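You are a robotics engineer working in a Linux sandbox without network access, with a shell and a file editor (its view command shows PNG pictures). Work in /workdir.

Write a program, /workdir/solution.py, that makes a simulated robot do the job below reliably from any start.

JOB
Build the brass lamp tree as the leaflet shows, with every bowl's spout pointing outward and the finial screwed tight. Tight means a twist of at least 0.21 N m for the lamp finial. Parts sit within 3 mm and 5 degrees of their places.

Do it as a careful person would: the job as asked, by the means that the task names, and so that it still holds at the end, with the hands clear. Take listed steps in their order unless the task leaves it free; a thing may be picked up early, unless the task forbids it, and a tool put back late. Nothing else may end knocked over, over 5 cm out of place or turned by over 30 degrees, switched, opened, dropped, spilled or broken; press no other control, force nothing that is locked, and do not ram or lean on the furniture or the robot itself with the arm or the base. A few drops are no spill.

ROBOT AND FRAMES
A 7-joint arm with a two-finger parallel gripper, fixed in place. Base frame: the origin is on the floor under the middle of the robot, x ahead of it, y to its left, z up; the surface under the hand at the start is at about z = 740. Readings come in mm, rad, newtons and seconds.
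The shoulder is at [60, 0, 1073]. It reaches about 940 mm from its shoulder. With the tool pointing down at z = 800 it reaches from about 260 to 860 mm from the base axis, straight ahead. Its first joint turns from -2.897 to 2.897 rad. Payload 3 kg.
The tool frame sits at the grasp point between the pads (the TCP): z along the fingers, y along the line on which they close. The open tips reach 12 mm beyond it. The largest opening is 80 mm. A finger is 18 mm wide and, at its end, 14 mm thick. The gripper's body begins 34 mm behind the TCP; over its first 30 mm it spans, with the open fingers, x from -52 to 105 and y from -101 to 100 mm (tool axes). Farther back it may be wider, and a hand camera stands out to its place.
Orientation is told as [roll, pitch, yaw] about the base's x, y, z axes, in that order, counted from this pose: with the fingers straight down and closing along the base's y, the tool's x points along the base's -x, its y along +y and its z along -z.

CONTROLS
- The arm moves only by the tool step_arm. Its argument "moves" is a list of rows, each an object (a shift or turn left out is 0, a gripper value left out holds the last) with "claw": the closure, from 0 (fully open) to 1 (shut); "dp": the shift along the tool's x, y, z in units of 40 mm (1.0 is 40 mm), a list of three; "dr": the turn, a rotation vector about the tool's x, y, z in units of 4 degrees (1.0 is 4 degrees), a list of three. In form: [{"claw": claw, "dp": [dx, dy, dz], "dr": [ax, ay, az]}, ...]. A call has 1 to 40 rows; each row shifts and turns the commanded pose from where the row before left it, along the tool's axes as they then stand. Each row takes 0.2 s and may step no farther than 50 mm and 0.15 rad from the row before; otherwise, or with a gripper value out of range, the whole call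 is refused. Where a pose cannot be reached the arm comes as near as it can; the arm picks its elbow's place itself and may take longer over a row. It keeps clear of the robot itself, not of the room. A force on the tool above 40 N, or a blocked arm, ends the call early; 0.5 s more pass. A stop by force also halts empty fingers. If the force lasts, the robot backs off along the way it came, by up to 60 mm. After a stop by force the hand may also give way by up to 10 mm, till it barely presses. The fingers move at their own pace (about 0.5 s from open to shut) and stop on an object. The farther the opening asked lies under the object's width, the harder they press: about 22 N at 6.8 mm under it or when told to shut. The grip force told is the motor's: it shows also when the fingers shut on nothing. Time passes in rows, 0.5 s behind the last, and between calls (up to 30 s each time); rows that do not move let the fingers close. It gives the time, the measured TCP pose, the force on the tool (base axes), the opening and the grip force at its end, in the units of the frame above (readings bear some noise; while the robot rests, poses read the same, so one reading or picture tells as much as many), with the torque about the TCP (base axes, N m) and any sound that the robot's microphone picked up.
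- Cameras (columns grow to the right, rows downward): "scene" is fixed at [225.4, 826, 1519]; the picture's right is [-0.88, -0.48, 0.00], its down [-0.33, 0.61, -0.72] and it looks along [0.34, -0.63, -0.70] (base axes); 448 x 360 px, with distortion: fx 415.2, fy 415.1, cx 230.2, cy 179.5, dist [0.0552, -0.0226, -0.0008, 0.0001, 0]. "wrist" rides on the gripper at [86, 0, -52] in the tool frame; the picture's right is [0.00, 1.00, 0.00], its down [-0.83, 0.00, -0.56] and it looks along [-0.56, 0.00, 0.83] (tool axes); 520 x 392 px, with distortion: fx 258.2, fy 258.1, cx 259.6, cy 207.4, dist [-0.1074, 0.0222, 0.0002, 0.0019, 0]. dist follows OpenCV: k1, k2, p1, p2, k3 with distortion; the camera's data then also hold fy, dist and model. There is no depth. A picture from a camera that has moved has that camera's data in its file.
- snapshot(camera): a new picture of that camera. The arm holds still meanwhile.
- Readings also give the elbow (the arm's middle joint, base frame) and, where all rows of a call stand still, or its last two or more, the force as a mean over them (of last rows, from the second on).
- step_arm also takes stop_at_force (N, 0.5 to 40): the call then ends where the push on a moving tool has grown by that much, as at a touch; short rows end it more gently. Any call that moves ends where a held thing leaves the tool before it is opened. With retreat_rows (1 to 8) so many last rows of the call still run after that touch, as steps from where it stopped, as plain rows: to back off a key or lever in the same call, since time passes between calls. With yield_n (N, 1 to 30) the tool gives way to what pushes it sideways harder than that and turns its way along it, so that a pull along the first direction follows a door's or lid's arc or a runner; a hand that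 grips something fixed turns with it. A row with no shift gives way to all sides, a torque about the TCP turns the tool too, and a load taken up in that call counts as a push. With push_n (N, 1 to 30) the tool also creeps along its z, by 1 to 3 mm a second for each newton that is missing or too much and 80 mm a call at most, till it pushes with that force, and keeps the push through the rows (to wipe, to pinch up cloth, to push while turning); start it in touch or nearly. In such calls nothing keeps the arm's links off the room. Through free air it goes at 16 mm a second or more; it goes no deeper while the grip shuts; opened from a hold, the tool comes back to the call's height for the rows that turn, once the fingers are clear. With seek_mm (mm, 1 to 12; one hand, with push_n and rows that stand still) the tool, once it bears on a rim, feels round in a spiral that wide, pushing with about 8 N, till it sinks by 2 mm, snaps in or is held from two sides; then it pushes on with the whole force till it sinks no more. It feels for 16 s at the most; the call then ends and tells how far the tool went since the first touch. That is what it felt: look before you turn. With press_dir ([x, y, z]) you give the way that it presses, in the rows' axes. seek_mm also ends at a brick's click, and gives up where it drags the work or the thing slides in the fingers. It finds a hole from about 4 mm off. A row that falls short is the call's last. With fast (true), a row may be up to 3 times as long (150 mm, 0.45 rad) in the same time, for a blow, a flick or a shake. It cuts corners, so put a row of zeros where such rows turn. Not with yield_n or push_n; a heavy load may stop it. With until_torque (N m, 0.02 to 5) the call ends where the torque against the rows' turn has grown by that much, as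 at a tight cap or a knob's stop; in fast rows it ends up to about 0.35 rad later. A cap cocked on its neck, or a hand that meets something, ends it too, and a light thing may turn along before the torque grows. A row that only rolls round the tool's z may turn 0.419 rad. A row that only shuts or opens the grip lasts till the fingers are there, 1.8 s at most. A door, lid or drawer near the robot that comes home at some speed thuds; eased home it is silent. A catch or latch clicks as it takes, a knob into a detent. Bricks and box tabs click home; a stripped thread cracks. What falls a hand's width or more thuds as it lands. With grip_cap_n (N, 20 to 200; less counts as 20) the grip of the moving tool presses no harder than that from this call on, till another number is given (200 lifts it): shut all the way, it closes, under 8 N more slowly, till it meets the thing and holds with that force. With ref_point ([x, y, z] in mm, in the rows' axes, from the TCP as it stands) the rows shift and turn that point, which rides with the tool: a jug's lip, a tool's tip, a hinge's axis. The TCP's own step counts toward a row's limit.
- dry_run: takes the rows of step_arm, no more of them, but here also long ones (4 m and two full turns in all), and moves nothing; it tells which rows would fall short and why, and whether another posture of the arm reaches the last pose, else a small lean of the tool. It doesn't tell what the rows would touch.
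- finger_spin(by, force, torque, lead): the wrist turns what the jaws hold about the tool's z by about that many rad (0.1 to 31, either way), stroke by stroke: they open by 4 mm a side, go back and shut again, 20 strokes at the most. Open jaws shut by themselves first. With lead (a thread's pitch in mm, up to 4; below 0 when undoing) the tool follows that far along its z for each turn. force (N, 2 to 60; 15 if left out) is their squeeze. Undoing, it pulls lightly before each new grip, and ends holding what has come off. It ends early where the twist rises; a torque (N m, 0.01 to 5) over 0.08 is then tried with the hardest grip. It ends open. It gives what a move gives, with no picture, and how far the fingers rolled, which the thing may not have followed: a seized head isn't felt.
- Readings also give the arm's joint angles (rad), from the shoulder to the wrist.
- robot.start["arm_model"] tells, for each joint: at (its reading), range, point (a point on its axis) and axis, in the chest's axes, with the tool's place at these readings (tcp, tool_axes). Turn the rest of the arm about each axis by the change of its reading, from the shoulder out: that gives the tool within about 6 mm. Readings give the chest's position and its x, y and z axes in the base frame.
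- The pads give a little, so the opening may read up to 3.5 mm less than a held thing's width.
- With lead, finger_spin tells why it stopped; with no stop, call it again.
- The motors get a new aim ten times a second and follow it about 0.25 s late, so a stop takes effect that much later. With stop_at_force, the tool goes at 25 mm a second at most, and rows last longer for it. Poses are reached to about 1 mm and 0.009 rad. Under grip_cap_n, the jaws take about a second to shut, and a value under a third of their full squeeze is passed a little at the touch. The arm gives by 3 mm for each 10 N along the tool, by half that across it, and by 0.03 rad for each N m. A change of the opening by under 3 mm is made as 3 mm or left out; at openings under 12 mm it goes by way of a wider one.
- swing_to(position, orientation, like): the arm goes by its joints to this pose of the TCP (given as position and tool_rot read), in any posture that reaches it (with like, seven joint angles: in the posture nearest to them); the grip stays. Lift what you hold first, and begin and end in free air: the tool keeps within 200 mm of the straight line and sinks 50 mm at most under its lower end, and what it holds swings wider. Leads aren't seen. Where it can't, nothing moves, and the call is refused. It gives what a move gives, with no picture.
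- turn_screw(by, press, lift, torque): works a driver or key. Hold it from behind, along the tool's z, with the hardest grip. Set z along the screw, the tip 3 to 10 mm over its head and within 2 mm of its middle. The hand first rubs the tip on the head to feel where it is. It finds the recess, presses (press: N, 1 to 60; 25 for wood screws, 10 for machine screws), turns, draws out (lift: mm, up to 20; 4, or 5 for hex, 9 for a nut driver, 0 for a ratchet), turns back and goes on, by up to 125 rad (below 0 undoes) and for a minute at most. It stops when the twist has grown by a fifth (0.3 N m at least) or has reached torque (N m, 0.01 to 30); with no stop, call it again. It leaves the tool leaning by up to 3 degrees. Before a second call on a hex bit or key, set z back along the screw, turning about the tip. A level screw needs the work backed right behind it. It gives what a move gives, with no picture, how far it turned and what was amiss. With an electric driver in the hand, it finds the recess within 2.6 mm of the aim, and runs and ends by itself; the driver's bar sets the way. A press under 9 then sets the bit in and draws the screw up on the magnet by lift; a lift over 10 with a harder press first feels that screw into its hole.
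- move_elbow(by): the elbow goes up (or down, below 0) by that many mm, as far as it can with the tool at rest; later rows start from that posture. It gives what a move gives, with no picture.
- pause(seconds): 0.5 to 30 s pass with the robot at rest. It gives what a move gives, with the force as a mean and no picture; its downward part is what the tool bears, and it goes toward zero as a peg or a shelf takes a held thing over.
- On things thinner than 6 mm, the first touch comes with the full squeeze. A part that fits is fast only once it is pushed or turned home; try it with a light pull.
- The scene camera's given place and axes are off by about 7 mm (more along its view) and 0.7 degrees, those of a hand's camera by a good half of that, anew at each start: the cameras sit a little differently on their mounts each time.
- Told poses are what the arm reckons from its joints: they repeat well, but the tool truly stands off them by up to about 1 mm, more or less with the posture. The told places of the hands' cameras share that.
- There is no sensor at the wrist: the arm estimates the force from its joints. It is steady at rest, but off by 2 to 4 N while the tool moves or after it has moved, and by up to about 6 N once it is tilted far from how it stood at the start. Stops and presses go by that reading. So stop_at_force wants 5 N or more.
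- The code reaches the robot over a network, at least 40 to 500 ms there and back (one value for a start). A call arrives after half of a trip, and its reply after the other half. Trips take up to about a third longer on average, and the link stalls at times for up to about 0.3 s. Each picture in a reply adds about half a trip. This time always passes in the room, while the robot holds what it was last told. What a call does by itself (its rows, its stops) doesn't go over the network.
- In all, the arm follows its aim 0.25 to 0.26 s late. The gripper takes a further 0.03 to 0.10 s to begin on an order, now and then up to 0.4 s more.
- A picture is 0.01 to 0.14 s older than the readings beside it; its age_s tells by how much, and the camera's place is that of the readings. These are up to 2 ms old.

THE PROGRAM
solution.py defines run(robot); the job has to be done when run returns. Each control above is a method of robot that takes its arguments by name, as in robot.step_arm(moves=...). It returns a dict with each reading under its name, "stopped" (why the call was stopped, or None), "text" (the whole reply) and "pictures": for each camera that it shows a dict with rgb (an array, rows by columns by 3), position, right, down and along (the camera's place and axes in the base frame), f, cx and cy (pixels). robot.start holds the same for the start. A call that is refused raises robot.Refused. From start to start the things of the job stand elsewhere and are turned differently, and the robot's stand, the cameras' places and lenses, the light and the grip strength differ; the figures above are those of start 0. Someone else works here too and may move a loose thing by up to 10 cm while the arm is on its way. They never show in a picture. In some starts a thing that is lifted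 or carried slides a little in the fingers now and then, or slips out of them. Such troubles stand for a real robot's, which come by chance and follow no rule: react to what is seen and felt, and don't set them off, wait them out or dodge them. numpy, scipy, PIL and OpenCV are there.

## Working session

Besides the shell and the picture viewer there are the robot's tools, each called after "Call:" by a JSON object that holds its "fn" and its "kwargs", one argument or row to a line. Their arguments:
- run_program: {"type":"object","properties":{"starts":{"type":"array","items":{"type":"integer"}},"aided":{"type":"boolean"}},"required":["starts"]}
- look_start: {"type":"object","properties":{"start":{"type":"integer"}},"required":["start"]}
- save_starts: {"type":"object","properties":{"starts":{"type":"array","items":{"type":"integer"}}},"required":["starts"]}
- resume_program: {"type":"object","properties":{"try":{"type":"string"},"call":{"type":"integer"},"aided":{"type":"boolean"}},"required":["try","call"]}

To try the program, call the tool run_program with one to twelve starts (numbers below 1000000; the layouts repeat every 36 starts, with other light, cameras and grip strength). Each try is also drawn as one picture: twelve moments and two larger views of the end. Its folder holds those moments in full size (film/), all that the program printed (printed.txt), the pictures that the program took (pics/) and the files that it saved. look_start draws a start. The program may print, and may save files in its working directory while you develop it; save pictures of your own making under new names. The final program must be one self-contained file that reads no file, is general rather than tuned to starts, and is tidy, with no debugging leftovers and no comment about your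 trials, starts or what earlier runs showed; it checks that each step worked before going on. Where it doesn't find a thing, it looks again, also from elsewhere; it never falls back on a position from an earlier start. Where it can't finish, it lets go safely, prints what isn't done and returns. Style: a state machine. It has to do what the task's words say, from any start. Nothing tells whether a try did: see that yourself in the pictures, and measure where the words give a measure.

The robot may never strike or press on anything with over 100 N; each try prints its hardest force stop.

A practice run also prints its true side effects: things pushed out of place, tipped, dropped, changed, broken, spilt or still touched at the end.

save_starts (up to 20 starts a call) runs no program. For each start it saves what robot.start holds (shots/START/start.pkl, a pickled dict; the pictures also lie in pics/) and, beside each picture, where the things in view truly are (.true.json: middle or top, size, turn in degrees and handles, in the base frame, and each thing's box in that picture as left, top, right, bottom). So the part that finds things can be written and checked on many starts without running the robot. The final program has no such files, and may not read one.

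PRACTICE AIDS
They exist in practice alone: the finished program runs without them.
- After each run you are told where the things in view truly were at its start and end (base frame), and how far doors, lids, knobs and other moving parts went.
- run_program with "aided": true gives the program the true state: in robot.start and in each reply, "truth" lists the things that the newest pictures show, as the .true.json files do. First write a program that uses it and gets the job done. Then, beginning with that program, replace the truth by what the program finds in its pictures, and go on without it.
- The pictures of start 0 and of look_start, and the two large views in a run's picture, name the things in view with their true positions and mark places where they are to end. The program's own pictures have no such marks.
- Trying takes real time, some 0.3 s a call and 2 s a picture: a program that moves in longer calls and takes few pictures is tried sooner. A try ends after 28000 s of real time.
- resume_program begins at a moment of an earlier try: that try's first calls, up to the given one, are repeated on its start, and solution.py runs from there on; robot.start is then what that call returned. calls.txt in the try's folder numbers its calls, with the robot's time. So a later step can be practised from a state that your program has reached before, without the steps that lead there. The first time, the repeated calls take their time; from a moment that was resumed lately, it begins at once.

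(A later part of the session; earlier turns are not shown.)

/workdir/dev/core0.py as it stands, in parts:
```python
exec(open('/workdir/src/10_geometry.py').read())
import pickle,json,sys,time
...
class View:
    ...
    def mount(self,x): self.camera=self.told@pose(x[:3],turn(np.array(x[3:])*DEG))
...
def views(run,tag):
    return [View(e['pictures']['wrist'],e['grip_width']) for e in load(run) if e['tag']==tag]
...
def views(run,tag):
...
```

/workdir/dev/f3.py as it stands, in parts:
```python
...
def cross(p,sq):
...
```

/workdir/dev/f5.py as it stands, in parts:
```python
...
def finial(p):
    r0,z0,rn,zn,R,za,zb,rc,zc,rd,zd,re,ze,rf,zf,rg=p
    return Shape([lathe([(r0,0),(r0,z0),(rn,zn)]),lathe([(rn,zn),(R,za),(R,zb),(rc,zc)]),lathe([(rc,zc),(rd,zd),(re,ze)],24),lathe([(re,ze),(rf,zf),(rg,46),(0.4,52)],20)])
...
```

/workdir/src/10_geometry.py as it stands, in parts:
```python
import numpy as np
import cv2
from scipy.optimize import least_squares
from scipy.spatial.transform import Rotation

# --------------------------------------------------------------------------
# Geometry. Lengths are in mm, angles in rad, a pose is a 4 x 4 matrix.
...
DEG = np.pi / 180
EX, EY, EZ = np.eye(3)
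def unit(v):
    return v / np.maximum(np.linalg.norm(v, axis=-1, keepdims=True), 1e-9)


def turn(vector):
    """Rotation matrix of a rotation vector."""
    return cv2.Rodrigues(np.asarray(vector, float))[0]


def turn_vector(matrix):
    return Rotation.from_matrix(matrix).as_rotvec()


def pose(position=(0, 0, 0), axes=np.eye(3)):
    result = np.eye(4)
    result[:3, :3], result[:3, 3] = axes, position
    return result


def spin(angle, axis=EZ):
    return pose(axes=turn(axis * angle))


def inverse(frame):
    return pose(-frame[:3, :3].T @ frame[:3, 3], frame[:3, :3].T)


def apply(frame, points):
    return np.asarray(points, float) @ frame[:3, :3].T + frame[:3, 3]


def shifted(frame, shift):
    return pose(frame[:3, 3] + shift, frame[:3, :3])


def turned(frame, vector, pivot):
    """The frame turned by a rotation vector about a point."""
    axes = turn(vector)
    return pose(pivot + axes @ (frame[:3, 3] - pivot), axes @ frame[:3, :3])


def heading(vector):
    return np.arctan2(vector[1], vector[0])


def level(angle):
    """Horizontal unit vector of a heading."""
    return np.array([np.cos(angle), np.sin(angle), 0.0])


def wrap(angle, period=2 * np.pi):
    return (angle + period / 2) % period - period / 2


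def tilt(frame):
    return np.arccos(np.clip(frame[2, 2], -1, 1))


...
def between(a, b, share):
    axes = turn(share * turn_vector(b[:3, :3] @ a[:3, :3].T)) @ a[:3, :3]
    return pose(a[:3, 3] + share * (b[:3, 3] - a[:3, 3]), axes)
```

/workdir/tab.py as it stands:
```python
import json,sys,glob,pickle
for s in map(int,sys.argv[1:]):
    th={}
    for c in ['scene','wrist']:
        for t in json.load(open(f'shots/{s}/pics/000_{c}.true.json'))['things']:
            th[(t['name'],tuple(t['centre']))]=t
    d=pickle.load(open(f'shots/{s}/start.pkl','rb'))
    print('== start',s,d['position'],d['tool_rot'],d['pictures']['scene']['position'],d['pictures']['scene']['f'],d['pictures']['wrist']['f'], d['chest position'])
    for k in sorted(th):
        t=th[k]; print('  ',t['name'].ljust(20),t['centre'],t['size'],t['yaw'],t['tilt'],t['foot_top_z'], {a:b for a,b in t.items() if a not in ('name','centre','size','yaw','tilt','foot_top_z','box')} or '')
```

View /workdir/v/a.png

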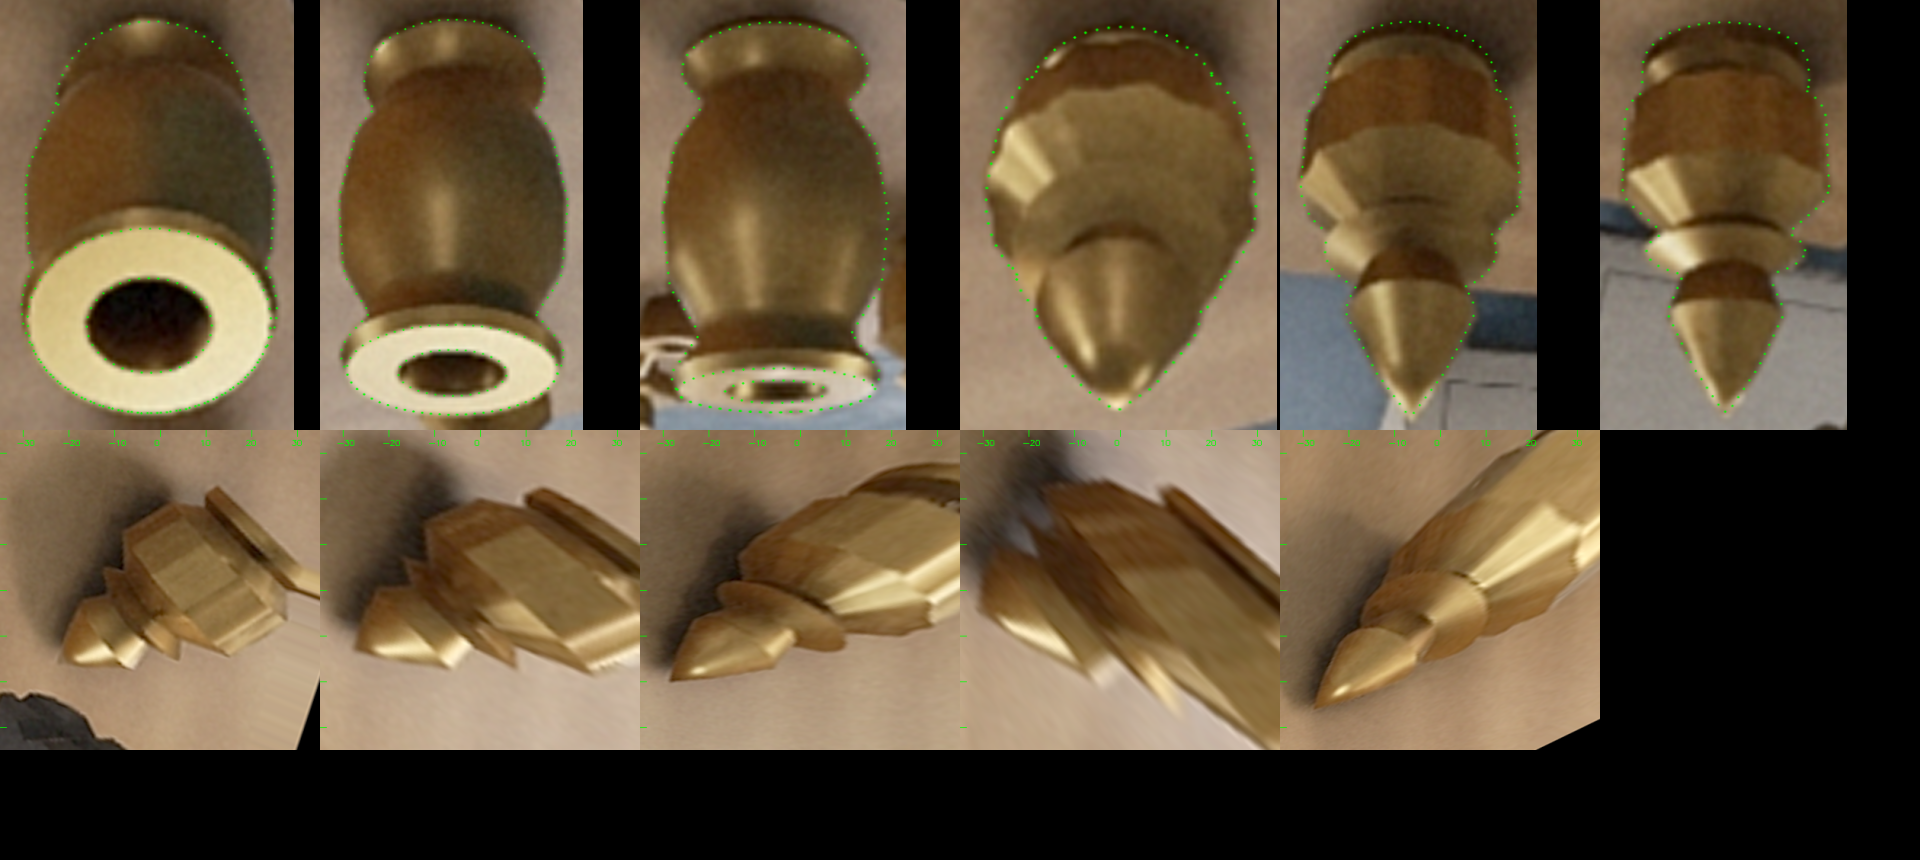

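```bash
cd /workdir
cat > src/20_shapes.py <<'E'
# --------------------------------------------------------------------------
# Shapes of the things, as convex pieces plus the creases that show on them.
# --------------------------------------------------------------------------
def circle(radius, z, count=32):
    angles = np.arange(count + 1) * 2 * np.pi / count
    radius *= 1 + (np.pi / count) ** 2 / 3
    return np.c_[radius * np.cos(angles), radius * np.sin(angles), np.full(count + 1, z)]


def square(half, z):
    return np.array([[1, 1, 0], [-1, 1, 0], [-1, -1, 0], [1, -1, 0], [1, 1, 0]]) * half + EZ * z


def lathe(*profile, count=32):
    return np.vstack([circle(radius, z, count)[:-1] for radius, z in profile])


def tube(start, end, radius):
    """A round bar between two points of the xz plane."""
    start, end = np.array([start[0], 0, start[1]]), np.array([end[0], 0, end[1]])
    along = unit(end - start)
    ring = circle(radius, 0, 10)[:-1] @ np.array([np.cross(EY, along), EY, along])
    return np.vstack([start + ring, end + ring])


def cuboid(low, high):
    return np.array(list(itertools.product(*zip(low, high))), float)


class Shape:
    def __init__(self, pieces, creases=()):
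        """Creases are pairs of a polyline and the way it faces (None: seen from all sides)."""
        runs = list(pieces) + [line for line, _ in creases]
        ends = np.cumsum([0] + [len(run) for run in runs])
        spans = [np.arange(a, b) for a, b in zip(ends, ends[1:])]
        self.points = np.vstack(runs)
        self.pieces = spans[:len(pieces)]
        self.creases = [(span, facing) for span, (_, facing) in zip(spans[len(pieces):], creases)]
        self.middle = (self.points.min(0) + self.points.max(0)) / 2
        self.radius = np.linalg.norm(self.points - self.middle, axis=1).max()

    @functools.cached_property
    def skin(self):
        """Points spread over the surface, a few mm apart."""
        spread = []
        for piece in self.pieces:
            points = self.points[piece]
            for a, b, c in points[ConvexHull(points).simplices]:
                count = int(np.linalg.norm([b - a, c - a, c - b], axis=1).max() / 3) + 1
                u, v = np.mgrid[:count + 1, :count + 1].reshape(2, -1, 1) / count
                spread.append((a + u * (b - a) + v * (c - a))[(u + v)[:, 0] <= 1])
        spread = np.vstack(spread)
        spread = spread[np.argsort(-np.linalg.norm(spread - self.middle, axis=1))]
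        return spread[np.unique(np.round(spread / 4), axis=0, return_index=True)[1]]


def foot_shape():
    return Shape([lathe((73.1, 7.3), (73.1, 8.3), (55, 16), (19, 48), count=48),
                  lathe((10, 52), (19, 74), (11, 84)),
                  lathe((15, 87.5), (15, SHOULDER)),
                  np.vstack([square(4, 85), square(4, 182.5), square(2.3, 188.5)]),
                  lathe((2.8, 186), (2.8, ROD_TOP - 1), (2, ROD_TOP), count=12)],
                 [(circle(15, SHOULDER), EZ)])


def cross_shape(span, height, bends, hole_turn):
    pieces = [lathe((13.1, 0), (13.1, height), count=24), lathe((13, 10), (14.3, 12), (13, 14), count=24)]
    creases = [(circle(13, height), EZ), (apply(spin(hole_turn), square(4.15, height)), EZ)]
    path = [(12, 5), (bends[0], 8.8), (bends[1], 3.9), (span - 7, 5.8)]
    for quarter in range(4):
        arm = spin(quarter * np.pi / 2)
        ring = arm @ pose((span, 0, 0))
        pieces += [apply(arm, tube(a, b, 3.05)) for a, b in zip(path, path[1:])]
        pieces += [apply(ring, lathe((7.6, 0.7), (9, 10), (9, RING_TOP), count=20))]
        creases += [(apply(ring, circle(9, RING_TOP, 20)), EZ), (apply(ring, circle(4.2, RING_TOP - 1, 16)), EZ)]
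    return Shape(pieces, creases)


def bowl_shape(radii, spout):
    radii, heights = np.array(radii), np.array([PEG, 12, 15, 19, 24, 26.8])

    def meridian(degrees):
        reach = radii + spout * np.exp(-(degrees / 19) ** 2) * ((heights - PEG) / 17) ** 1.7
        return reach[:, None] * level(degrees * DEG) + heights[:, None] * EZ

    sectors = [(-12, -6, 0, 6, 12), (12, 20), (20, 30), (30, 45), (-12, -20), (-20, -30), (-30, -45)]
    wick = tube((radii[-1] - 4, 19), (radii[-1] + spout - 1.2, 28.1), 1.4)
    pieces = [lathe(*zip(radii, heights)), lathe((2.4, 0), (3.9, 2), (3.9, PEG + 1), count=16), wick]
    pieces += [np.vstack([meridian(a) for a in sector] + [[12 * EZ, 26 * EZ]]) for sector in sectors]
    return Shape(pieces, [(circle(radii[-1] - 1.15, 27, 28)[4:-4], EZ)])


def stem_shape():
    return Shape([lathe((13, 0), (14, 2), (10, 7.3)),
                  lathe((10, 7.3), (14.6, 15), (16, 25), (14.6, 35), (10, 42.7)),
                  lathe((10, 42.7), (14, 48), (13, 50))],
                 [(circle(radius, z), side) for radius in (13, 6.75) for z, side in ((0, -EZ), (50, EZ))])


def finial_shape():
    return Shape([lathe((12.4, 0), (12.4, 3), (9.5, 5)),
                  lathe((9.5, 5), (14.5, 9), (14.5, 20.3), (7.7, 27)),
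                  lathe((7.7, 27), (11, 29.6), (5.3, 31.6), count=24),
                  lathe((5.3, 31.6), (8, 38.4), (4.4, 46), (0.4, 52), count=20)],
                 [(circle(12.4, 0), -EZ)])


def finger_shape(width):
    """Both fingers in the tool frame, at an opening."""
    pieces = [cuboid((-9, 0, -6.5), (9, 14.4, 11)),
              np.vstack([cuboid((-9, 8, -6.5), (9, 15.7, -6)), cuboid((-10.5, 16, -23), (10.5, 25.3, -22))]),
              cuboid((-10.5, 1, -36), (10.5, 25.3, -20))]
    edges = np.array([[(8.6, 13.17, 9.91), (5.76, 2.17, 11.71)], [(8.91, 14.31, 8.05), (9.02, 14.35, -5.34)],
                      [(9.14, 16.44, -7.45), (10.34, 24.56, -21.51)], [(10.48, 25.31, -24.08), (10.56, 25.21, -30.2)],
                      [(9.04, 9.36, 7.2), (9.0, 9.46, -4.88)], [(-8.95, 6.82, -6.02), (-8.88, 1.44, -5.44)],
                      [(-9.07, 8.78, -7.43), (-9.59, 12.36, -13.85)], [(8.11, 7.96, -6.31), (-7.06, 8.05, -6.17)]])
    sides = [np.array([1, side, 1]) for side in (1, -1)]
    out = EY * width / 2
    return (Shape([(piece + out) * side for piece in pieces for side in sides]),
            Shape([], [((edge + out) * side, None) for edge in edges for side in sides]))


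SHOULDER, ROD_TOP = 90.0, 204.0     # heights on the foot
RING_TOP, PEG = 12.0, 10.0          # height of a cross's rings, length of a bowl's peg
FOOT_SHAPE = foot_shape()


E
python - <<'E'
s=open('/workdir/src/10_geometry.py').read()
s=s.replace("""import numpy as np
import cv2
from scipy.optimize import least_squares
from scipy.spatial.transform import Rotation

""","")
open('/workdir/src/10_geometry.py','w').write(s)
E
cat > src/00_head.py <<'E'
"""Builds the brass lamp tree: wide cross, brass bowls, stem, narrow cross, copper bowls, finial."""
import functools
import itertools

import cv2
import numpy as np
from scipy.spatial import ConvexHull
from scipy.spatial.transform import Rotation

E
cat > src/30_vision.py <<'E'
# --------------------------------------------------------------------------
# Pictures of the hand's camera, and fitting shapes to the edges in them.
# --------------------------------------------------------------------------
CAMERA_IN_TOOL = pose((86.45, 0, -52), turn(-34.2 * DEG * EY) @ turn(90 * DEG * EZ))
OPPONENT_COLOURS = np.array([[0.3, 0, 1], [0.4, 1, -1], [0.3, -1, 0]], np.float32)


class Lens:
    """Straightens a camera's pictures, and knows how the camera really sits on its mount."""
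    BORDER = np.array([40, 29])

    def __init__(self, picture):
        rows, columns = picture['rgb'].shape[:2]
        self.size = np.array([columns, rows]) + 2 * self.BORDER
        self.focus, self.centre = picture['f'], self.BORDER + [picture['cx'], picture['cy']]
        bent = np.array([[picture['f'], 0, picture['cx']], [0, picture['fy'], picture['cy']], [0, 0, 1]])
        straight = np.array([[self.focus, 0, self.centre[0]], [0, self.focus, self.centre[1]], [0, 0, 1]])
        self.maps = cv2.initUndistortRectifyMap(bent, np.array(picture['dist'], float), None, straight,
                                                tuple(self.size.tolist()), cv2.CV_32FC1)
        self.covered = (self.maps[0] > 2) & (self.maps[0] < columns - 3) & (self.maps[1] > 2) & (self.maps[1] < rows - 3)
        self.mount = np.eye(4)


class View:
    def __init__(self, lens, picture, tool, width):
        self.lens, self.width = lens, width
        axes = np.array([picture['right'], picture['down'], picture['along']]).T
        self.tool = pose(tool[:3, 3], Rotation.from_matrix(axes).as_matrix() @ CAMERA_IN_TOOL[:3, :3].T)
        self.rgb = cv2.remap(picture['rgb'].astype(np.float32), *lens.maps, cv2.INTER_CUBIC,
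                             borderMode=cv2.BORDER_REPLICATE).clip(0, 255)
        self.colour = cv2.GaussianBlur(self.rgb @ OPPONENT_COLOURS, (0, 0), 0.6)
        self.fingers, self.finger_edges = finger_shape(width)
        self.mask_fingers()

    @property
    def camera(self):
        return self.tool @ CAMERA_IN_TOOL @ self.lens.mount

    def mask_fingers(self):
        fingers = cv2.dilate(self.silhouette(self.fingers, self.tool), np.ones((5, 5), np.uint8))
        self.usable = self.lens.covered & (fingers == 0)

    def project(self, points):
        """Pixels and depths of points of the base frame."""
        seen = apply(inverse(self.camera), points)
        depth = np.maximum(seen[..., 2], 5)
        return seen[..., :2] / depth[..., None] * self.lens.focus + self.lens.centre, depth

    def read(self, image, pixels):
        """Values of an image at pixels; those outside get the value at the border."""
        column, row = np.moveaxis(np.round(pixels).clip(0, self.lens.size - 1).astype(int), -1, 0)
        return image[row, column]

    def hulls(self, shape, frame):
        """For each convex piece in front of the camera: its outline's corners and its depth."""
        pixels, depth = self.project(apply(frame, shape.points))
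        for piece in shape.pieces:
            if depth[piece].min() > 5:
                yield cv2.convexHull(pixels[piece].astype(np.float32))[:, 0], depth[piece].mean()

    def silhouette(self, shape, frame):
        image = np.zeros(self.lens.size[::-1], np.uint8)
        for corners, _ in self.hulls(shape, frame):
            cv2.fillConvexPoly(image, np.round(corners * 16).astype(np.int32), 1, shift=4)
        return image

    def depths(self, things):
        """Rough depth picture of (shape, pose) pairs."""
        image = np.full(self.lens.size[::-1], 1e4, np.float32)
        hulls = [hull for thing in things for hull in self.hulls(*thing)]
        for corners, depth in sorted(hulls, key=lambda hull: -hull[1]):
            cv2.fillConvexPoly(image, np.round(corners * 16).astype(np.int32), float(depth), shift=4)
        return cv2.erode(image, np.ones((3, 3), np.uint8))

    def outline(self, shape, frame, others=None):
        """Points along the shape's visible edges, in its own frame, with their normals in the picture."""
        points = apply(frame, shape.points)
        pixels, depth = self.project(points)
        loops = [piece[cv2.convexHull(pixels[piece].astype(np.float32), returnPoints=False)[:, 0]]
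                 for piece in shape.pieces if depth[piece].min() > 5]
        lines = [np.r_[loop, loop[0]] for loop in loops]
        on_hull = sum(map(len, loops))
        eye = self.camera[:3, 3]
        lines += [line for line, facing in shape.creases
                  if facing is None or unit(eye - points[line].mean(0)) @ frame[:3, :3] @ facing > 0.15]
        if not lines:
            return np.zeros((0, 3)), np.zeros((0, 2))
        starts, ends = np.concatenate([line[:-1] for line in lines]), np.concatenate([line[1:] for line in lines])
        steps = pixels[ends] - pixels[starts]
        lengths = np.linalg.norm(steps, axis=1).clip(1e-6, 900)
        run = np.cumsum(lengths)
        marks = np.arange(1.2, run[-1], 2.5)
        side = np.searchsorted(run, marks)
        back = ((run[side] - marks) / lengths[side])[:, None]
        own = shape.points[starts[side]] * back + shape.points[ends[side]] * (1 - back)
        normals = unit(steps[side])[:, ::-1] * [1, -1]
        pixels, depth = self.project(apply(frame, own))
        visible = self.read(self.usable if shape.pieces else self.lens.covered, pixels)
        if loops:
            nearest = self.read(self.depths([(shape, frame)]), pixels + 2.6 * normals * (side < on_hull)[:, None])
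            visible &= nearest > np.where(side < on_hull, 5e3, depth - 22)
        if others is not None:
            visible &= self.read(others, pixels) > depth - 3
        return own[visible], normals[visible]

    def edges(self, pixels, normals, reach):
        """The best edge along each normal within about reach pixels, and how sharp it is (0 to 1)."""
        steps = np.arange(-np.ceil(reach * 2) - 2, np.ceil(reach * 2) + 3) / 2
        lines = pixels[:, None] + steps[:, None] * normals[:, None]
        aside = (normals[:, ::-1] * [1, -1])[:, None]
        profile = sum(cv2.remap(self.colour, (lines + k * aside).astype(np.float32), None, cv2.INTER_CUBIC)
                      for k in (-1, 0, 1)) / 3
        slope = np.linalg.norm(profile[:, 2:] - profile[:, :-2], axis=2)
        before, here, after, steps = slope[:, :-2], slope[:, 1:-1], slope[:, 2:], steps[2:-2]
        sharp = (here / (here + 8)) ** 2 * ((here >= before) & (here > after))
        best = np.arange(len(pixels)), (sharp * np.exp(-(steps / reach) ** 2)).argmax(1)
        before, here, after = before[best], here[best], after[best]
        offset = steps[best[1]] + np.clip((after - before) / np.maximum(2 * here - before - after, 1e-6), -1, 1) / 4
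        return offset, sharp[best]

    def measure(self, shape, frame, reach, others=None):
        """Edge points in the base frame, how far off the picture shows them (pixels), their weights,
        and how many pixels they move along their normals for a mm along each base axis."""
        own, normals = self.outline(shape, frame, others)
        points = apply(frame, own)
        if not len(points):
            return points, np.zeros(0), np.zeros(0), points
        pixels, depth = self.project(points)
        offset, weight = self.edges(pixels, normals, reach)
        outward = ((pixels - self.lens.centre) * normals).sum(1)
        rate = np.c_[normals * self.lens.focus, -outward] / depth[:, None] @ self.camera[:3, :3].T
        return points, offset, weight, rate


def robust_step(slopes, offsets, weights, reach, trust, strayed):
    """Least squares that outliers don't sway. Trust is the prior's information, strayed the way gone from it."""
    step, scale = np.zeros(slopes.shape[1]), max(0.4, reach / 4)
    for _ in range(8):
        weighted = slopes.T * (0.25 * weights / (scale ** 2 + (offsets - slopes @ step) ** 2))
        step = np.linalg.solve(weighted @ slopes + trust, weighted @ offsets - trust @ strayed)
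    return step


def fit(shape, guess, views, spread, reaches=(6, 4, 3, 2, 1.5), others=(), axes=np.eye(3)):
    """Moves a shape onto the edges in the views. Spread tells how far the guess may be off, along (mm) and
    about (degrees) the axes. Gives the pose and the share of the outline that the pictures bear out."""
    both = np.kron(np.eye(2), axes)
    trust = both @ np.diag((np.array(spread) * [1, 1, 1, DEG, DEG, DEG]) ** -2.0) @ both.T
    hiding = [view.depths(others) if others else None for view in views]
    frame, support = guess, 0.0
    for reach in reaches:
        found = [view.measure(shape, frame, reach, hidden) for view, hidden in zip(views, hiding)]
        points, offsets, weights, rates = map(np.concatenate, zip(*found))
        if len(points) < 20:
            return frame, 0.0
        pivot = apply(frame, shape.middle)
        slopes = np.c_[rates, np.cross(points - pivot, rates)]
        strayed = np.r_[pivot - apply(guess, shape.middle), turn_vector(frame[:3, :3] @ guess[:3, :3].T)]
        step = robust_step(slopes, offsets, weights, reach, trust, strayed)
        frame = shifted(turned(frame, step[3:], pivot), step[:3])
        support = np.mean(np.minimum(weights / 0.4, 1) * np.exp(-((offsets - slopes @ step) / 0.8) ** 2))
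    return frame, support


def calibrate(lens, finger_views, foot_views=(), foot=None, reaches=(4, 3, 2, 1.5, 1.5)):
    """Finds how the camera sits on its mount from the fingers, and from the foot, whose pose it refines."""
    trust = np.diag(np.array([5, 5, 5, DEG, DEG, DEG, 20, 20, 2, 20 * DEG]) ** -2.0)
    for reach in reaches:
        rows = []
        for view in [*finger_views, *foot_views]:
            on_foot = view in foot_views
            shape, frame = (FOOT_SHAPE, foot) if on_foot else (view.finger_edges, view.tool)
            points, offsets, weights, rates = view.measure(shape, frame, reach)
            camera = view.camera
            by_mount = -np.c_[rates @ camera[:3, :3], np.cross(points - camera[:3, 3], rates) @ camera[:3, :3]]
            by_foot = np.c_[rates, np.cross(points - frame[:3, 3], rates)[:, 2]] * on_foot
            rows.append((np.c_[by_mount, by_foot], offsets, weights))
        strayed = np.r_[lens.mount[:3, 3], turn_vector(lens.mount[:3, :3]), np.zeros(4)]
        step = robust_step(*map(np.concatenate, zip(*rows)), reach, trust, strayed)
        lens.mount = lens.mount @ pose(step[:3], turn(step[3:6]))
        if foot_views:
            foot = shifted(foot @ spin(step[9]), step[6:9])
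    for view in [*finger_views, *foot_views]:
        view.mask_fingers()
    return foot


E
cat > dev/lib.py <<'E'
import glob,pickle,json,sys,time,os
for _f in sorted(glob.glob('/workdir/src/*.py')): exec(compile(open(_f).read(),_f,'exec'))
np.set_printoptions(suppress=True,linewidth=200)
exec(open('/workdir/dev/util.py').read())
E
cat > dev/util.py <<'E'
def load(run): return pickle.load(open(f'/workdir/runs/{run}/log.pkl','rb'))
def tool_of(e): return pose(e['position'],Rotation.from_euler('xyz',e['tool_rot']).as_matrix()@np.diag([-1.,1,-1]))
def view_of(lens,e):
    v=View(lens,e['pictures']['wrist'],tool_of(e),e['grip_width']); v.e=e; return v
def draw(v,items,S=3,margin=12,crop=True,others=()):
    im=cv2.resize((255*(v.rgb[:,:,::-1]/255)**0.8).astype(np.uint8),None,fx=S,fy=S,interpolation=cv2.INTER_CUBIC); U=[np.zeros((0,2))]
    for sh,T in items:
        u=v.project(apply(T,v.outline(sh,T,v.depths(others) if others else None)[0]))[0]; U.append(u)
        for p in u: cv2.circle(im,tuple(np.round(((p+0.5)*S-0.5)*8).astype(int)),7,(0,255,0),-1,cv2.LINE_AA,3)
    U=np.vstack(U)
    if crop and len(U):
        lo=np.maximum((U.min(0)-margin)*S,0).astype(int); hi=((U.max(0)+margin)*S).astype(int); im=im[lo[1]:hi[1],lo[0]:hi[0]]
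    return im
def sheet(ims,cols,size,name='/workdir/v/a.png'):
    o=[]
    for i in ims:
        k=min(size[0]/i.shape[1],size[1]/i.shape[0]); i=cv2.resize(i,None,fx=k,fy=k,interpolation=cv2.INTER_AREA if k<1 else cv2.INTER_CUBIC)[:size[1],:size[0]]
        o.append(cv2.copyMakeBorder(i,0,size[1]-i.shape[0],0,size[0]-i.shape[1],0))
    while len(o)%cols: o.append(np.zeros_like(o[0]))
    cv2.imwrite(name,np.vstack([np.hstack(o[i:i+cols]) for i in range(0,len(o),cols)]))
def ps(T):
    z=T[:3,2]; return '[%.1f %.1f %.1f yaw %.1f tilt %.1f@%.0f]'%(*T[:3,3],heading(T[:3,0])/DEG,tilt(T)/DEG,heading(z)/DEG)
def dps(A,B):
    return 'd%s r%s'%((A[:3,3]-B[:3,3]).round(1),(turn_vector(A[:3,:3]@B[:3,:3].T)/DEG).round(1))
E
cat > dev/t10.py <<'E'
exec(open('/workdir/dev/lib.py').read())
for run in ['009_start10','009_start38','009_start7']:
    L=load(run); lens=Lens(L[0]['pictures']['wrist'])
    G=[view_of(lens,e) for e in L if e['tag']=='fingers' and e['grip_width']>5]
    F=[view_of(lens,e) for e in L if e['tag']=='foot']
    t0=time.time()
    calibrate(lens,G[:4],reaches=(20,16,12,8,6,4,3,2,1.5)); print(lens.mount[:3,3].round(2),(turn_vector(lens.mount[:3,:3])/DEG).round(2))
    t=[t for t in F[0].e['truth'] if 'foot' in t['name']][0]
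    foot=calibrate(lens,G[:4],F,pose(t['centre'][:2]+[740],turn(EZ*t['yaw']*DEG))); print(lens.mount[:3,3].round(2),(turn_vector(lens.mount[:3,:3])/DEG).round(2),ps(foot),time.time()-t0)
print(CAMERA_IN_TOOL.round(3))
E
python dev/t10.py
```

```text
[-2.84 -0.25 -3.62] [-0.28  0.66  0.18]
[-3.11 -0.3  -3.6 ] [-0.31  0.8   0.14] [611.8 -5.8 739.6 yaw 179.2 tilt 0.0@0] 0.13517212867736816
[2.52 0.02 1.81] [0.02 0.14 0.32]
[ 2.31 -0.02  1.82] [-0.01  0.25  0.28] [580.5 -422.4 739.3 yaw 46.0 tilt 0.0@0] 0.13084697723388672
[-2.58 -2.52  6.04] [-0.53 -0.14 -0.05]
[-2.57 -2.46  5.96] [-0.49 -0.13 -0.03] [641.2 48.3 739.4 yaw -51.0 tilt 0.0@0] 0.13277459144592285
[[  0.     -0.827  -0.562  86.45 ]
 [  1.      0.      0.      0.   ]
 [  0.     -0.562   0.827 -52.   ]
 [  0.      0.      0.      1.   ]]
```

```bash
cd /workdir; python - <<'E'
import pickle,numpy as np
np.set_printoptions(suppress=True,linewidth=200,precision=3)
for s in [0,1,2,5,17,37,38]:
    d=pickle.load(open(f'shots/{s}/start.pkl','rb'))
    print(s,d['chest position'],np.array(d['chest axes'])[0],d['position'],d['tool_rot'],d['joint angles'])
print(d['arm_model']); print(d.keys()); print({k:v for k,v in d['pictures']['scene'].items() if k!='rgb'})
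E
python tab.py 38 | cut -c1-200
```

```text
0 [0.0, 0.1, 1073.2] [1. 0. 0.] [468.8, 44.7, 1032.6] [0.004, 0.005, -0.007] [0.096, -0.365, 0.01, 2.56, 0.009, 0.951, 0.11]
1 [-0.1, -0.1, 1073.0] [1. 0. 0.] [455.8, 110.9, 992.7] [0.0, 0.0, 0.0] [0.267, -0.302, 0.005, 2.618, 0.002, 0.827, 0.271]
2 [-0.0, 0.1, 1072.9] [1. 0. 0.] [399.7, -275.2, 1035.9] [0.001, 0.0, 0.0] [0.162, -0.419, -0.806, 2.47, -0.356, 1.002, -0.403]
5 [0.0, 0.0, 1073.0] [ 1. -0.  0.] [418.5, -175.0, 1056.3] [0.0, -0.002, 0.0] [-0.244, -0.447, -0.199, 2.56, -0.101, 1.023, -0.372]
17 [-0.2, -0.1, 1073.1] [1. 0. 0.] [400.7, 359.2, 1089.1] [0.0, 0.0, 0.0] [0.808, -0.171, 0.003, 2.217, 0.0, 1.094, 0.812]
37 [-0.1, -0.1, 1073.0] [1. 0. 0.] [547.8, -46.0, 1018.6] [0.0, 0.0, 0.0] [0.267, -0.115, -0.356, 2.339, -0.051, 0.913, -0.056]
38 [-0.1, -0.1, 1072.8] [ 1. -0.  0.] [139.5, -437.7, 1063.2] [0.0, -0.002, 0.002] [-1.354, -0.298, -0.035, 2.417, -0.01, 1.023, -1.386]
{'at': [-1.35403, -0.29915, -0.03578, 2.41641, -0.00995, 1.02329, -1.38527], 'range': [[-2.86234, 2.86234], [-1.72788, 1.72788], [-2.86234, 2.86234], [0.10472, 3.03687], [-2.86234, 2.86234], [-0.57596, 3.12414], [-3.64774, 2.07694]], 'point': [[60.0, 0.0, 0.0], [60.0, 0.0, 0.0], [40.0, 90.9, 302.0], [54.0, 13.4, 326.3], [122.7, -351.1, 197.1], [122.7, -351.1, 197.1], [139.4, -437.6, 90.2]], 'axis': [[0.0, 0.0, 1.0], [0.9766, 0.2151, 0.0], [-0.0634, 0.2878, 0.9556], [0.9833, 0.1816, 0.0105], [0.1605, -0.839, -0.5199], [0.9824, 0.1867, 0.002], [0.0021, -0.0003, -1.0]], 'slides': [False, False, False, False, False, False, False], 'tcp': [139.6, -437.7, -9.8], 'tool_axes': [[-1.0, -0.0023, -0.0021], [-0.0023, 1.0, -0.0003], [0.0021, -0.0003, -1.0]]}
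dict_keys(['stopped', 'text', 'clock', 'position', 'tool_rot', 'wrist_force', 'ft_torque', 'grip_width', 'gripper_force', 'joint angles', 'elbow', 'chest position', 'chest axes', 'pictures', 'arm_model'])
{'position': array([ 601.1,  499. , 1479.1]), 'right': array([-0.991,  0.132,  0.   ]), 'down': array([ 0.083,  0.627, -0.775]), 'along': array([-0.102, -0.768, -0.632]), 'f': 393.5, 'cx': 230.2, 'cy': 179.5, 'fy': 393.4, 'dist': array([ 0.055, -0.023, -0.001,  0.   ,  0.   ]), 'model': 'radial', 'age_s': 0.046}
== start 38 [139.5, -437.7, 1063.2] [0.0, -0.002, 0.002] [ 601.1  499.  1479.1] 393.5 258.2 [-0.1, -0.1, 1072.8]
   brass lamp bowl      [574.0, -107.0, 753.0] [42.0, 50.0, 27.0] 130.0 0 [740.0, 767.0] 
   brass lamp bowl      [603.0, 26.0, 753.0] [42.0, 50.0, 27.0] -121.0 0 [740.0, 767.0] 
   brass lamp bowl      [648.0, -216.0, 759.0] [42.0, 50.0, 27.0] -114.0 0 [746.0, 773.0] 
   brass lamp bowl      [684.0, -43.0, 753.0] [42.0, 50.0, 27.0] 167.0 0 [740.0, 767.0] 
   copper bowl board    [378.0, -634.0, 748.0] [280.0, 280.0, 16.0] -137.0 0 [740.0, 756.0] 
   copper lamp bowl     [205.0, -676.0, 752.0] [35.0, 42.0, 27.0] 41.0 49 [723.0, 782.0] 
   copper lamp bowl     [245.0, -470.0, 753.0] [35.0, 42.0, 27.0] -79.0 0 [740.0, 767.0] 
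   copper lamp bowl     [342.0, -403.0, 753.0] [35.0, 42.0, 27.0] -108.0 0 [740.0, 767.0] 
   copper lamp bowl     [406.0, -440.0, 750.0] [35.0, 42.0, 27.0] -165.0 50 [724.0, 776.0] 
   lamp finial          [495.0, -641.0, 782.0] [29.0, 29.0, 52.0] 43.0 0 [756.0, 808.0] 
   lamp stem            [466.0, -558.0, 781.0] [32.0, 32.0, 50.0] 74.0 0 [756.0, 806.0] 
   lamp tree foot       [580.0, -423.0, 842.0] [146.0, 146.0, 204.0] 45.0 0 [740.0, 944.0] 
   narrow lamp cross    [399.0, -728.0, 768.0] [139.0, 139.0, 24.0] -119.0 0 [756.0, 780.0] 
   wide lamp cross      [813.0, -255.0, 769.0] [195.0, 195.0, 26.0] -90.0 0 [756.0, 782.0] 
```

```bash
cd /workdir; cat > src/50_arm.py <<'E'
# --------------------------------------------------------------------------
# The arm: its joints, and the calls that move it.
# --------------------------------------------------------------------------
TOOL_DOWN = np.diag([-1.0, 1.0, -1.0])
WIDEST = 80.0


class Joints:
    """Forward and inverse kinematics, for many poses at a time."""

    def __init__(self, start):
        model = start['arm_model']
        chest = pose(start['chest position'], np.array(start['chest axes']).T)
        self.zero = np.array(model['at'])
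        self.points = apply(chest, model['point'])
        self.axes = unit(np.array(model['axis']) @ chest[:3, :3].T)
        self.tool = chest @ pose(model['tcp'], Rotation.from_matrix(np.array(model['tool_axes']).T).as_matrix())
        self.low, self.high = (np.array(model['range']) + [0.08, -0.08]).T
        self.low[3] = 0.6       # keeps the elbow from stretching
        self.shoulder = self.points[0]

    def forward(self, angles):
        """Tool poses, and each joint's point and axis."""
        frames, points, axes = np.tile(np.eye(4), (len(angles), 1, 1)), [], []
        for point, axis, change in zip(self.points, self.axes, (angles - self.zero).T):
            points.append(frames[:, :3, :3] @ point + frames[:, :3, 3])
            axes.append(frames[:, :3, :3] @ axis)
            link = np.tile(np.eye(4), (len(angles), 1, 1))
            link[:, :3, :3] = Rotation.from_rotvec(change[:, None] * axis).as_matrix()
            link[:, :3, 3] = point - link[:, :3, :3] @ point
            frames = frames @ link
        return frames @ self.tool, np.stack(points, 1), np.stack(axes, 1)

    def strain(self, angles):
        """Grows from 0 as joints near their ends, and as the elbow and the forearm roll aside."""
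        room = np.minimum(angles - self.low, self.high - angles)
        return (np.maximum(1 - room / 0.45, 0) ** 2).sum(-1) + 0.25 * angles[..., 2] ** 2 + 0.1 * angles[..., 4] ** 2

    def inverse(self, goals, seeds=None, rounds=40):
        """Joint angles for tool poses, and which poses they reach. Without seeds, easy postures are sought."""
        goals = np.asarray(goals)
        angles = self.first_guess(goals) if seeds is None else np.array(seeds, float)
        for count in range(rounds):
            tools, points, axes = self.forward(angles)
            twist = Rotation.from_matrix(goals[:, :3, :3] @ tools[:, :3, :3].transpose(0, 2, 1)).as_rotvec()
            error = np.c_[(goals - tools)[:, :3, 3] / 300, twist]
            slopes = np.concatenate([np.cross(axes, tools[:, None, :3, 3] - points) / 300, axes], 2)
            back = slopes @ np.linalg.inv(slopes.transpose(0, 2, 1) @ slopes + 2e-3 * np.eye(6))
            change = (back @ error[..., None])[..., 0]
            if seeds is None and count < rounds - 8:
                nudged = angles[:, None] + 1e-3 * np.eye(7)
                wish = -80 * (self.strain(nudged) - self.strain(angles)[:, None])[..., None]
                change += (wish - back @ (slopes.transpose(0, 2, 1) @ wish))[..., 0]
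            change /= np.maximum(np.abs(change).max(1, keepdims=True) / 0.4, 1)
            angles = np.clip(angles + change, self.low, self.high)
        return angles, np.abs(error).max(1) < 2e-3

    def first_guess(self, goals):
        bearing = heading((goals[:, :3, 3] - 200 * goals[:, :3, 2] - self.shoulder).T)
        roll = wrap(bearing - heading(goals[:, :3, 1].T) + np.pi / 2 - self.middle_roll) + self.middle_roll
        angles = np.tile([0, 0.3, 0, 1.9, 0, 0.95, 0], (len(goals), 1))
        angles[:, 0], angles[:, 6] = bearing, roll
        return angles

    @property
    def middle_roll(self):
        return (self.low[6] + self.high[6]) / 2


class Arm:
    def __init__(self, robot):
        self.robot, self.claw = robot, 0.0
        self.joints = Joints(robot.start)
        self.lens = Lens(robot.start['pictures']['wrist'])
        self.note(robot.start)

    def note(self, reply, aim=None):
        """Takes in the readings of a reply. The aim is the commanded pose, if the call ran to its end."""
        self.tool = pose(reply['position'], Rotation.from_euler('xyz', reply['tool_rot']).as_matrix() @ TOOL_DOWN)
        self.angles, self.width = np.array(reply['joint angles']), reply['grip_width']
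        self.force, self.stopped, self.text = np.array(reply['wrist_force']), reply['stopped'], reply['text']
        kept = aim is not None and not self.stopped and gap(aim, self.tool)[0] < 6
        self.aim = aim if kept else self.tool

    def line(self, goal, step=20.0, rest=3, about=np.zeros(3), **options):
        """Goes straight to a pose, at step mm a row. The point 'about' of the tool frame is the one to go straight."""
        start, end = self.aim @ pose(about), goal @ pose(about)
        distance, angle = gap(start, end)
        count = int(max(distance / step, angle / min(0.12, step / 100))) + 1
        poses = [between(start, end, k / count) @ pose(-about) for k in range(count + 1)] + [goal] * rest
        rows = [inverse(a) @ b for a, b in zip(poses, poses[1:])]
        rows = [{'claw': self.claw, 'dp': (row[:3, 3] / 40).tolist(),
                 'dr': (turn_vector(row[:3, :3]) / (4 * DEG)).tolist()} for row in rows]
        for first in range(0, len(rows), 40):
            reply = self.robot.step_arm(moves=rows[first:first + 40], **options)
            self.note(reply, poses[min(first + 40, len(rows))])
            if self.stopped:
                return False
        return True

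    def home_in(self, goal):
        """Goes to a pose and takes out what friction in the joints leaves over."""
        reached = self.line(goal, step=10)
        for _ in range(3):
            distance, angle = gap(goal, self.tool)
            if not reached or distance > 6 or (distance < 0.3 and angle < 0.3 * DEG):
                break
            reached = self.line(goal @ inverse(self.tool) @ self.aim)
        return reached

    def swing(self, goal, angles):
        orientation = Rotation.from_matrix(goal[:3, :3] @ TOOL_DOWN).as_euler('xyz')
        self.note(self.robot.swing_to(position=goal[:3, 3].tolist(), orientation=orientation.tolist(),
                                      like=angles.tolist()), goal)
        return not self.stopped

    def grip(self, width):
        self.claw = float(np.clip(1 - width / WIDEST, 0, 1))
        self.note(self.robot.step_arm(moves=[{'claw': self.claw}] * 3), self.aim)

    def rest(self, seconds=0.5):
        self.note(self.robot.pause(seconds=seconds), self.aim)

    def look(self):
        self.rest()
        return View(self.lens, self.robot.snapshot(camera='wrist')['pictures']['wrist'], self.tool, self.width)


E
cat > dev/xh.py <<'E'
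# ---- experiment harness
LOGF=None
def say(*a): print(*a,file=open('log.txt','a'))
SHAPES=dict(wide=cross_shape(88,26,(33.7,61.6),0),narrow=cross_shape(60,24,(25.6,41),np.pi/4),brass=bowl_shape((8.4,14.2,18.5,20.2,20.7,20.7),8),copper=bowl_shape((7.9,12.1,15.1,17.1,17.4,17.2),7.1),stem=stem_shape(),finial=finial_shape(),foot=FOOT_SHAPE)
TN=dict(wide='wide lamp cross',narrow='narrow lamp cross',brass='brass lamp bowl',copper='copper lamp bowl',stem='lamp stem',finial='lamp finial',foot='lamp tree foot')
def truth_pose(k,t):
    R=turn(EZ*(t['yaw']-(90 if k in('brass','copper') else 0))*DEG)
    mid={'brass':(4,0,13.5),'copper':(3.5,0,13.5)}.get(k,(0,0,t['size'][2]/2))
    return pose(np.array(t['centre'])-R@mid,R)
def hand(p,az,lean=0):
    """camera on the side az; lean>0 lifts the camera side (box down)"""
    return pose(p,turn(EZ*(az+np.pi))@turn(EY*lean)@TOOL_DOWN)
class XA(Arm):
    def __init__(s,robot):
        s.truth=robot.start.get('truth',[]); s.pics=[]; s.log=[]; super().__init__(robot)
    def note(s,r,aim=None):
        super().note(r,aim); s.last=r
        if r['stopped']: say('   STOP',r['stopped'])
    def look(s,tag=''):
        s.rest(); r=s.robot.snapshot(camera='wrist'); s.seen=r.get('truth',[])
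        s.log.append({'tag':tag,**s.last,**r}); return View(s.lens,r['pictures']['wrist'],s.tool,s.width)
    def st(s,tag): say(tag,'tool',s.tool[:3,3].round(1),'err',dps(s.tool,s.aim),'w',s.width,'F',s.force,'M',s.last['ft_torque'],'t',s.last['clock'])
    def sw(s,goal):
        q,ok=s.joints.inverse([goal])
        if not ok[0]: say('NO IK',ps(goal),q.round(2))
        s.swing(goal,q[0]); say('swing',(s.angles-q[0]).round(2),s.angles.round(2))
    def via(s,goal,z=1020):
        if s.tool[2,3]<z-5: s.line(shifted(s.aim,EZ*(z-s.aim[2,3])),step=30,rest=0)
        s.sw(shifted(goal,EZ*max(0,z-goal[2,3])))
        if goal[2,3]<z: s.line(goal,step=30)
    def cam(s,target,dist,az,elev):
        T=hand((0,0,0),az,(elev-55.8)*DEG); C=T@CAMERA_IN_TOOL
        return shifted(T,np.array(target)-C[:3,2]*dist-C[:3,3])
    def calib(s):
        V=[]
        for w in (80,45,15): s.grip(w); V.append(s.look('fingers'))
        s.grip(80); calibrate(s.lens,V,reaches=(20,16,12,8,6,4,3,2,1.5)); say('mount',s.lens.mount[:3,3].round(2),(turn_vector(s.lens.mount[:3,:3])/DEG).round(2)); return V
    def tr(s,k,src=None): return [truth_pose(k,t) for t in (src or s.truth) if t['name']==TN[k]]
    def tell(s,k): say('   truth',[(t['centre'],t['yaw'],t['tilt']) for t in s.seen if t['name']==TN[k]])
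    def show(s,v,items): s.pics.append(draw(v,items,S=2,margin=40))
    def save(s):
        if s.pics: sheet(s.pics,4,(450,380),'sheet.png')
        pickle.dump(s.log,open('log.pkl','wb'))
def keep(name,obj): pickle.dump(obj,open('/workdir/dev/state_%s.pkl'%name,'wb'))
def kept(name): return pickle.load(open('/workdir/dev/state_%s.pkl'%name,'rb'))
E
cat > dev/mk.sh <<'E'
#!/bin/bash
# mk.sh experiment.py : builds an experiment as solution.py
cd /workdir; (echo "import pickle,time"; cat src/*.py dev/util.py dev/xh.py; echo "np.set_printoptions(suppress=True,linewidth=200)"; cat dev/$1) > solution.py
E
chmod +x dev/mk.sh
cat > dev/x1.py <<'E'
def run(robot):
    a=XA(robot)
    try: go(a)
    finally: a.save()
def go(a):
    G=a.calib(); foot=a.tr('foot')[0]; b=heading(foot[:3,3]-a.joints.shoulder); F=[]
    for az,el in ((180,45),(240,56),(120,56)):
        a.via(a.cam(foot[:3,3]+EZ*100,260,b+az*DEG,el),1040); F.append(a.look('foot'))
    foot=calibrate(a.lens,G,F,foot); say('foot',ps(foot)); keep('38',(a.lens.mount,foot))
    W=SHAPES['wide']; T=a.tr('wide')[0]; b=heading(T[:3,3]-a.joints.shoulder)
    az=b+wrap(heading(T[:3,0])+np.pi/4-b,np.pi/2); lean=45*DEG
    g=hand(T[:3,3]+EZ*20,az,lean); a.grip(45)
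    a.via(shifted(g,EZ*70)); v=a.look(); T,s=fit(W,T,[v],(3,3,.5,.3,.3,3)); say('wide',ps(T),s); a.show(v,[(W,T)])
    az=b+wrap(heading(T[:3,0])+np.pi/4-b,np.pi/2); g=hand(T[:3,3]+EZ*20,az,lean)
    a.line(shifted(g,EZ*15),step=15); a.home_in(g); a.rest(); a.st('at grasp'); a.grip(0); a.rest(); a.st('gripped')
    rel=inverse(a.tool)@T
    a.line(shifted(a.aim,EZ*60),step=15); v=a.look(); a.st('lifted'); a.tell('wide')
    T2,s=fit(W,a.tool@rel,[v],(3,3,3,5,5,5)); say('in hand',dps(T2,a.tool@rel),s); a.show(v,[(W,T2)]); rel=inverse(v.tool)@T2
    b=heading(foot[:3,3]-a.joints.shoulder)
    goals=[foot@spin(k*np.pi/2)@pose((0,0,ROD_TOP+12))@inverse(rel) for k in range(4)]
    k=int(np.argmax([g[:3,2]@level(b) for g in goals])); a.via(goals[k],1020)
    for i in range(2):
        v=a.look(); a.st('hover'); T2,s=fit(W,v.tool@rel,[v],(3,3,3,5,5,5)); say('in hand',dps(T2,v.tool@rel),s); rel=inverse(v.tool)@T2
        f2,s=fit(FOOT_SHAPE,foot,[v],(2,2,.3,.1,.1,.1),others=[(W,T2)]); say('foot',dps(f2,foot),s); a.show(v,[(W,T2),(FOOT_SHAPE,f2)])
        top=f2@spin(k*np.pi/2)@pose((0,0,ROD_TOP+5))@inverse(rel); a.home_in(top); a.st('aligned')
    for dz in (12,20,27,35,50,70,90,100):
        ok=a.line(shifted(a.aim,EZ*(top[2,3]-dz-a.aim[2,3])),step=5,stop_at_force=8); a.rest(); a.st('down %d'%dz)
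        if not ok: break
    v=a.look(); a.tell('wide'); a.tell('foot'); a.show(v,[(W,v.tool@rel),(FOOT_SHAPE,f2)])
    a.robot.snapshot(camera='scene')
    a.grip(45); a.st('open'); say(a.text); v=a.look(); a.tell('wide'); a.show(v,[(W,v.tool@rel),(FOOT_SHAPE,f2)])
    a.line(a.aim@pose((0,0,-60))); a.line(shifted(a.aim,EZ*120)); a.look(); a.tell('wide'); a.tell('foot')
E
dev/mk.sh x1.py; cat > dev/t11.py <<'E'
exec(open('/workdir/dev/lib.py').read()); exec(open('/workdir/dev/xh.py').read())
d=pickle.load(open('/workdir/shots/38/start.pkl','rb')); J=Joints(d)
for r in (400,600,750,880):
  for lean in (-30,0,45,62):
    azs=np.arange(0,360,20)*DEG; G=np.array([hand((60+r,0,780),az,lean*DEG) for az in azs]); t0=time.time(); q,ok=J.inverse(G)
    print(r,lean,' '.join('%3.1f'%s if o else ' - ' for s,o in zip(J.strain(q),ok)),round(time.time()-t0,2))
E
python dev/t11.py
```

```text
400 -30 0.0 0.0 0.2 0.5 0.3 0.4  -   -   -   -   -  0.5 0.3 0.2 0.1 0.0 0.0 0.0 0.02
400 0 0.2 0.2 0.3 0.2 0.2 0.2 0.2 0.2 0.2 0.2 0.2 0.2 0.2 0.2 0.2 0.2 0.2 0.2 0.02
400 45  -   -  0.6 0.3 0.2 0.1 0.0 0.0 0.0 0.0 0.0 0.0 0.0 0.1 0.2 0.3 0.6 1.3 0.02
400 62  -   -  0.6 0.3 0.2 0.1 0.0 0.0 0.0 0.0 0.0 0.0 0.0 0.1 0.2 0.3 0.6 1.3 0.02
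600 -30 0.0 0.1 0.4 0.7 0.3 0.2 0.1 0.1 0.2 0.3 0.2 0.1 0.1 0.1 0.0 0.0 0.0 0.0 0.02
600 0 0.0 0.1 0.4 0.2 0.0 0.0 0.0 0.0 0.0 0.0 0.0 0.0 0.0 0.0 0.0 0.0 0.0 0.0 0.02
600 45  -   -  0.4 0.2 0.1 0.1 0.0 0.0 0.0 0.0 0.0 0.0 0.0 0.1 0.1 0.2 0.5  -  0.02
600 62  -   -  0.5 0.3 0.1 0.1 0.0 0.3  -   -   -  0.3 0.0 0.1 0.1 0.3 0.5  -  0.02
750 -30  -   -   -   -  0.6 0.1 0.0 0.0 0.0 0.0 0.0 0.0 0.0 0.0 0.0  -   -   -  0.02
750 0 0.0 0.2 0.9 0.4 0.0 0.0 0.0 0.0 0.0 0.0 0.0 0.0 0.0 0.0 0.0 0.0 0.0 0.0 0.02
750 45 0.5 0.3 0.2 0.1 0.1 0.9  -   -   -   -   -   -   -  0.9 0.1 0.1 0.2 0.3 0.02
750 62  -   -  0.3 0.2 0.1  -   -   -   -   -   -   -   -   -  0.1 0.2 0.4 1.2 0.02
880 -30  -   -   -   -   -   -   -   -   -   -   -   -   -   -   -   -   -   -  0.02
880 0  -   -   -   -   -   -   -   -   -   -   -   -   -   -   -   -   -   -  0.02
880 45 0.3 1.8  -   -   -   -   -   -   -   -   -   -   -   -   -   -   -  0.4 0.02
880 62 1.2  -  1.3  -   -   -   -   -   -   -   -   -   -   -   -   -  1.3 1.1 0.02
```

```bash
cd /workdir; python - <<'E'
s=open('dev/x1.py').read()
s=s.replace("k=int(np.argmax([g[:3,2]@level(b) for g in goals]));","q,ok=a.joints.inverse(goals+[shifted(g,-EZ*125) for g in goals]); c=(a.joints.strain(q)+9*~ok).reshape(2,4).sum(0); say(c); k=int(np.argmin(c));")
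open('dev/x1.py','w').write(s)
E
dev/mk.sh x1.py
```

```text
(no output)
```

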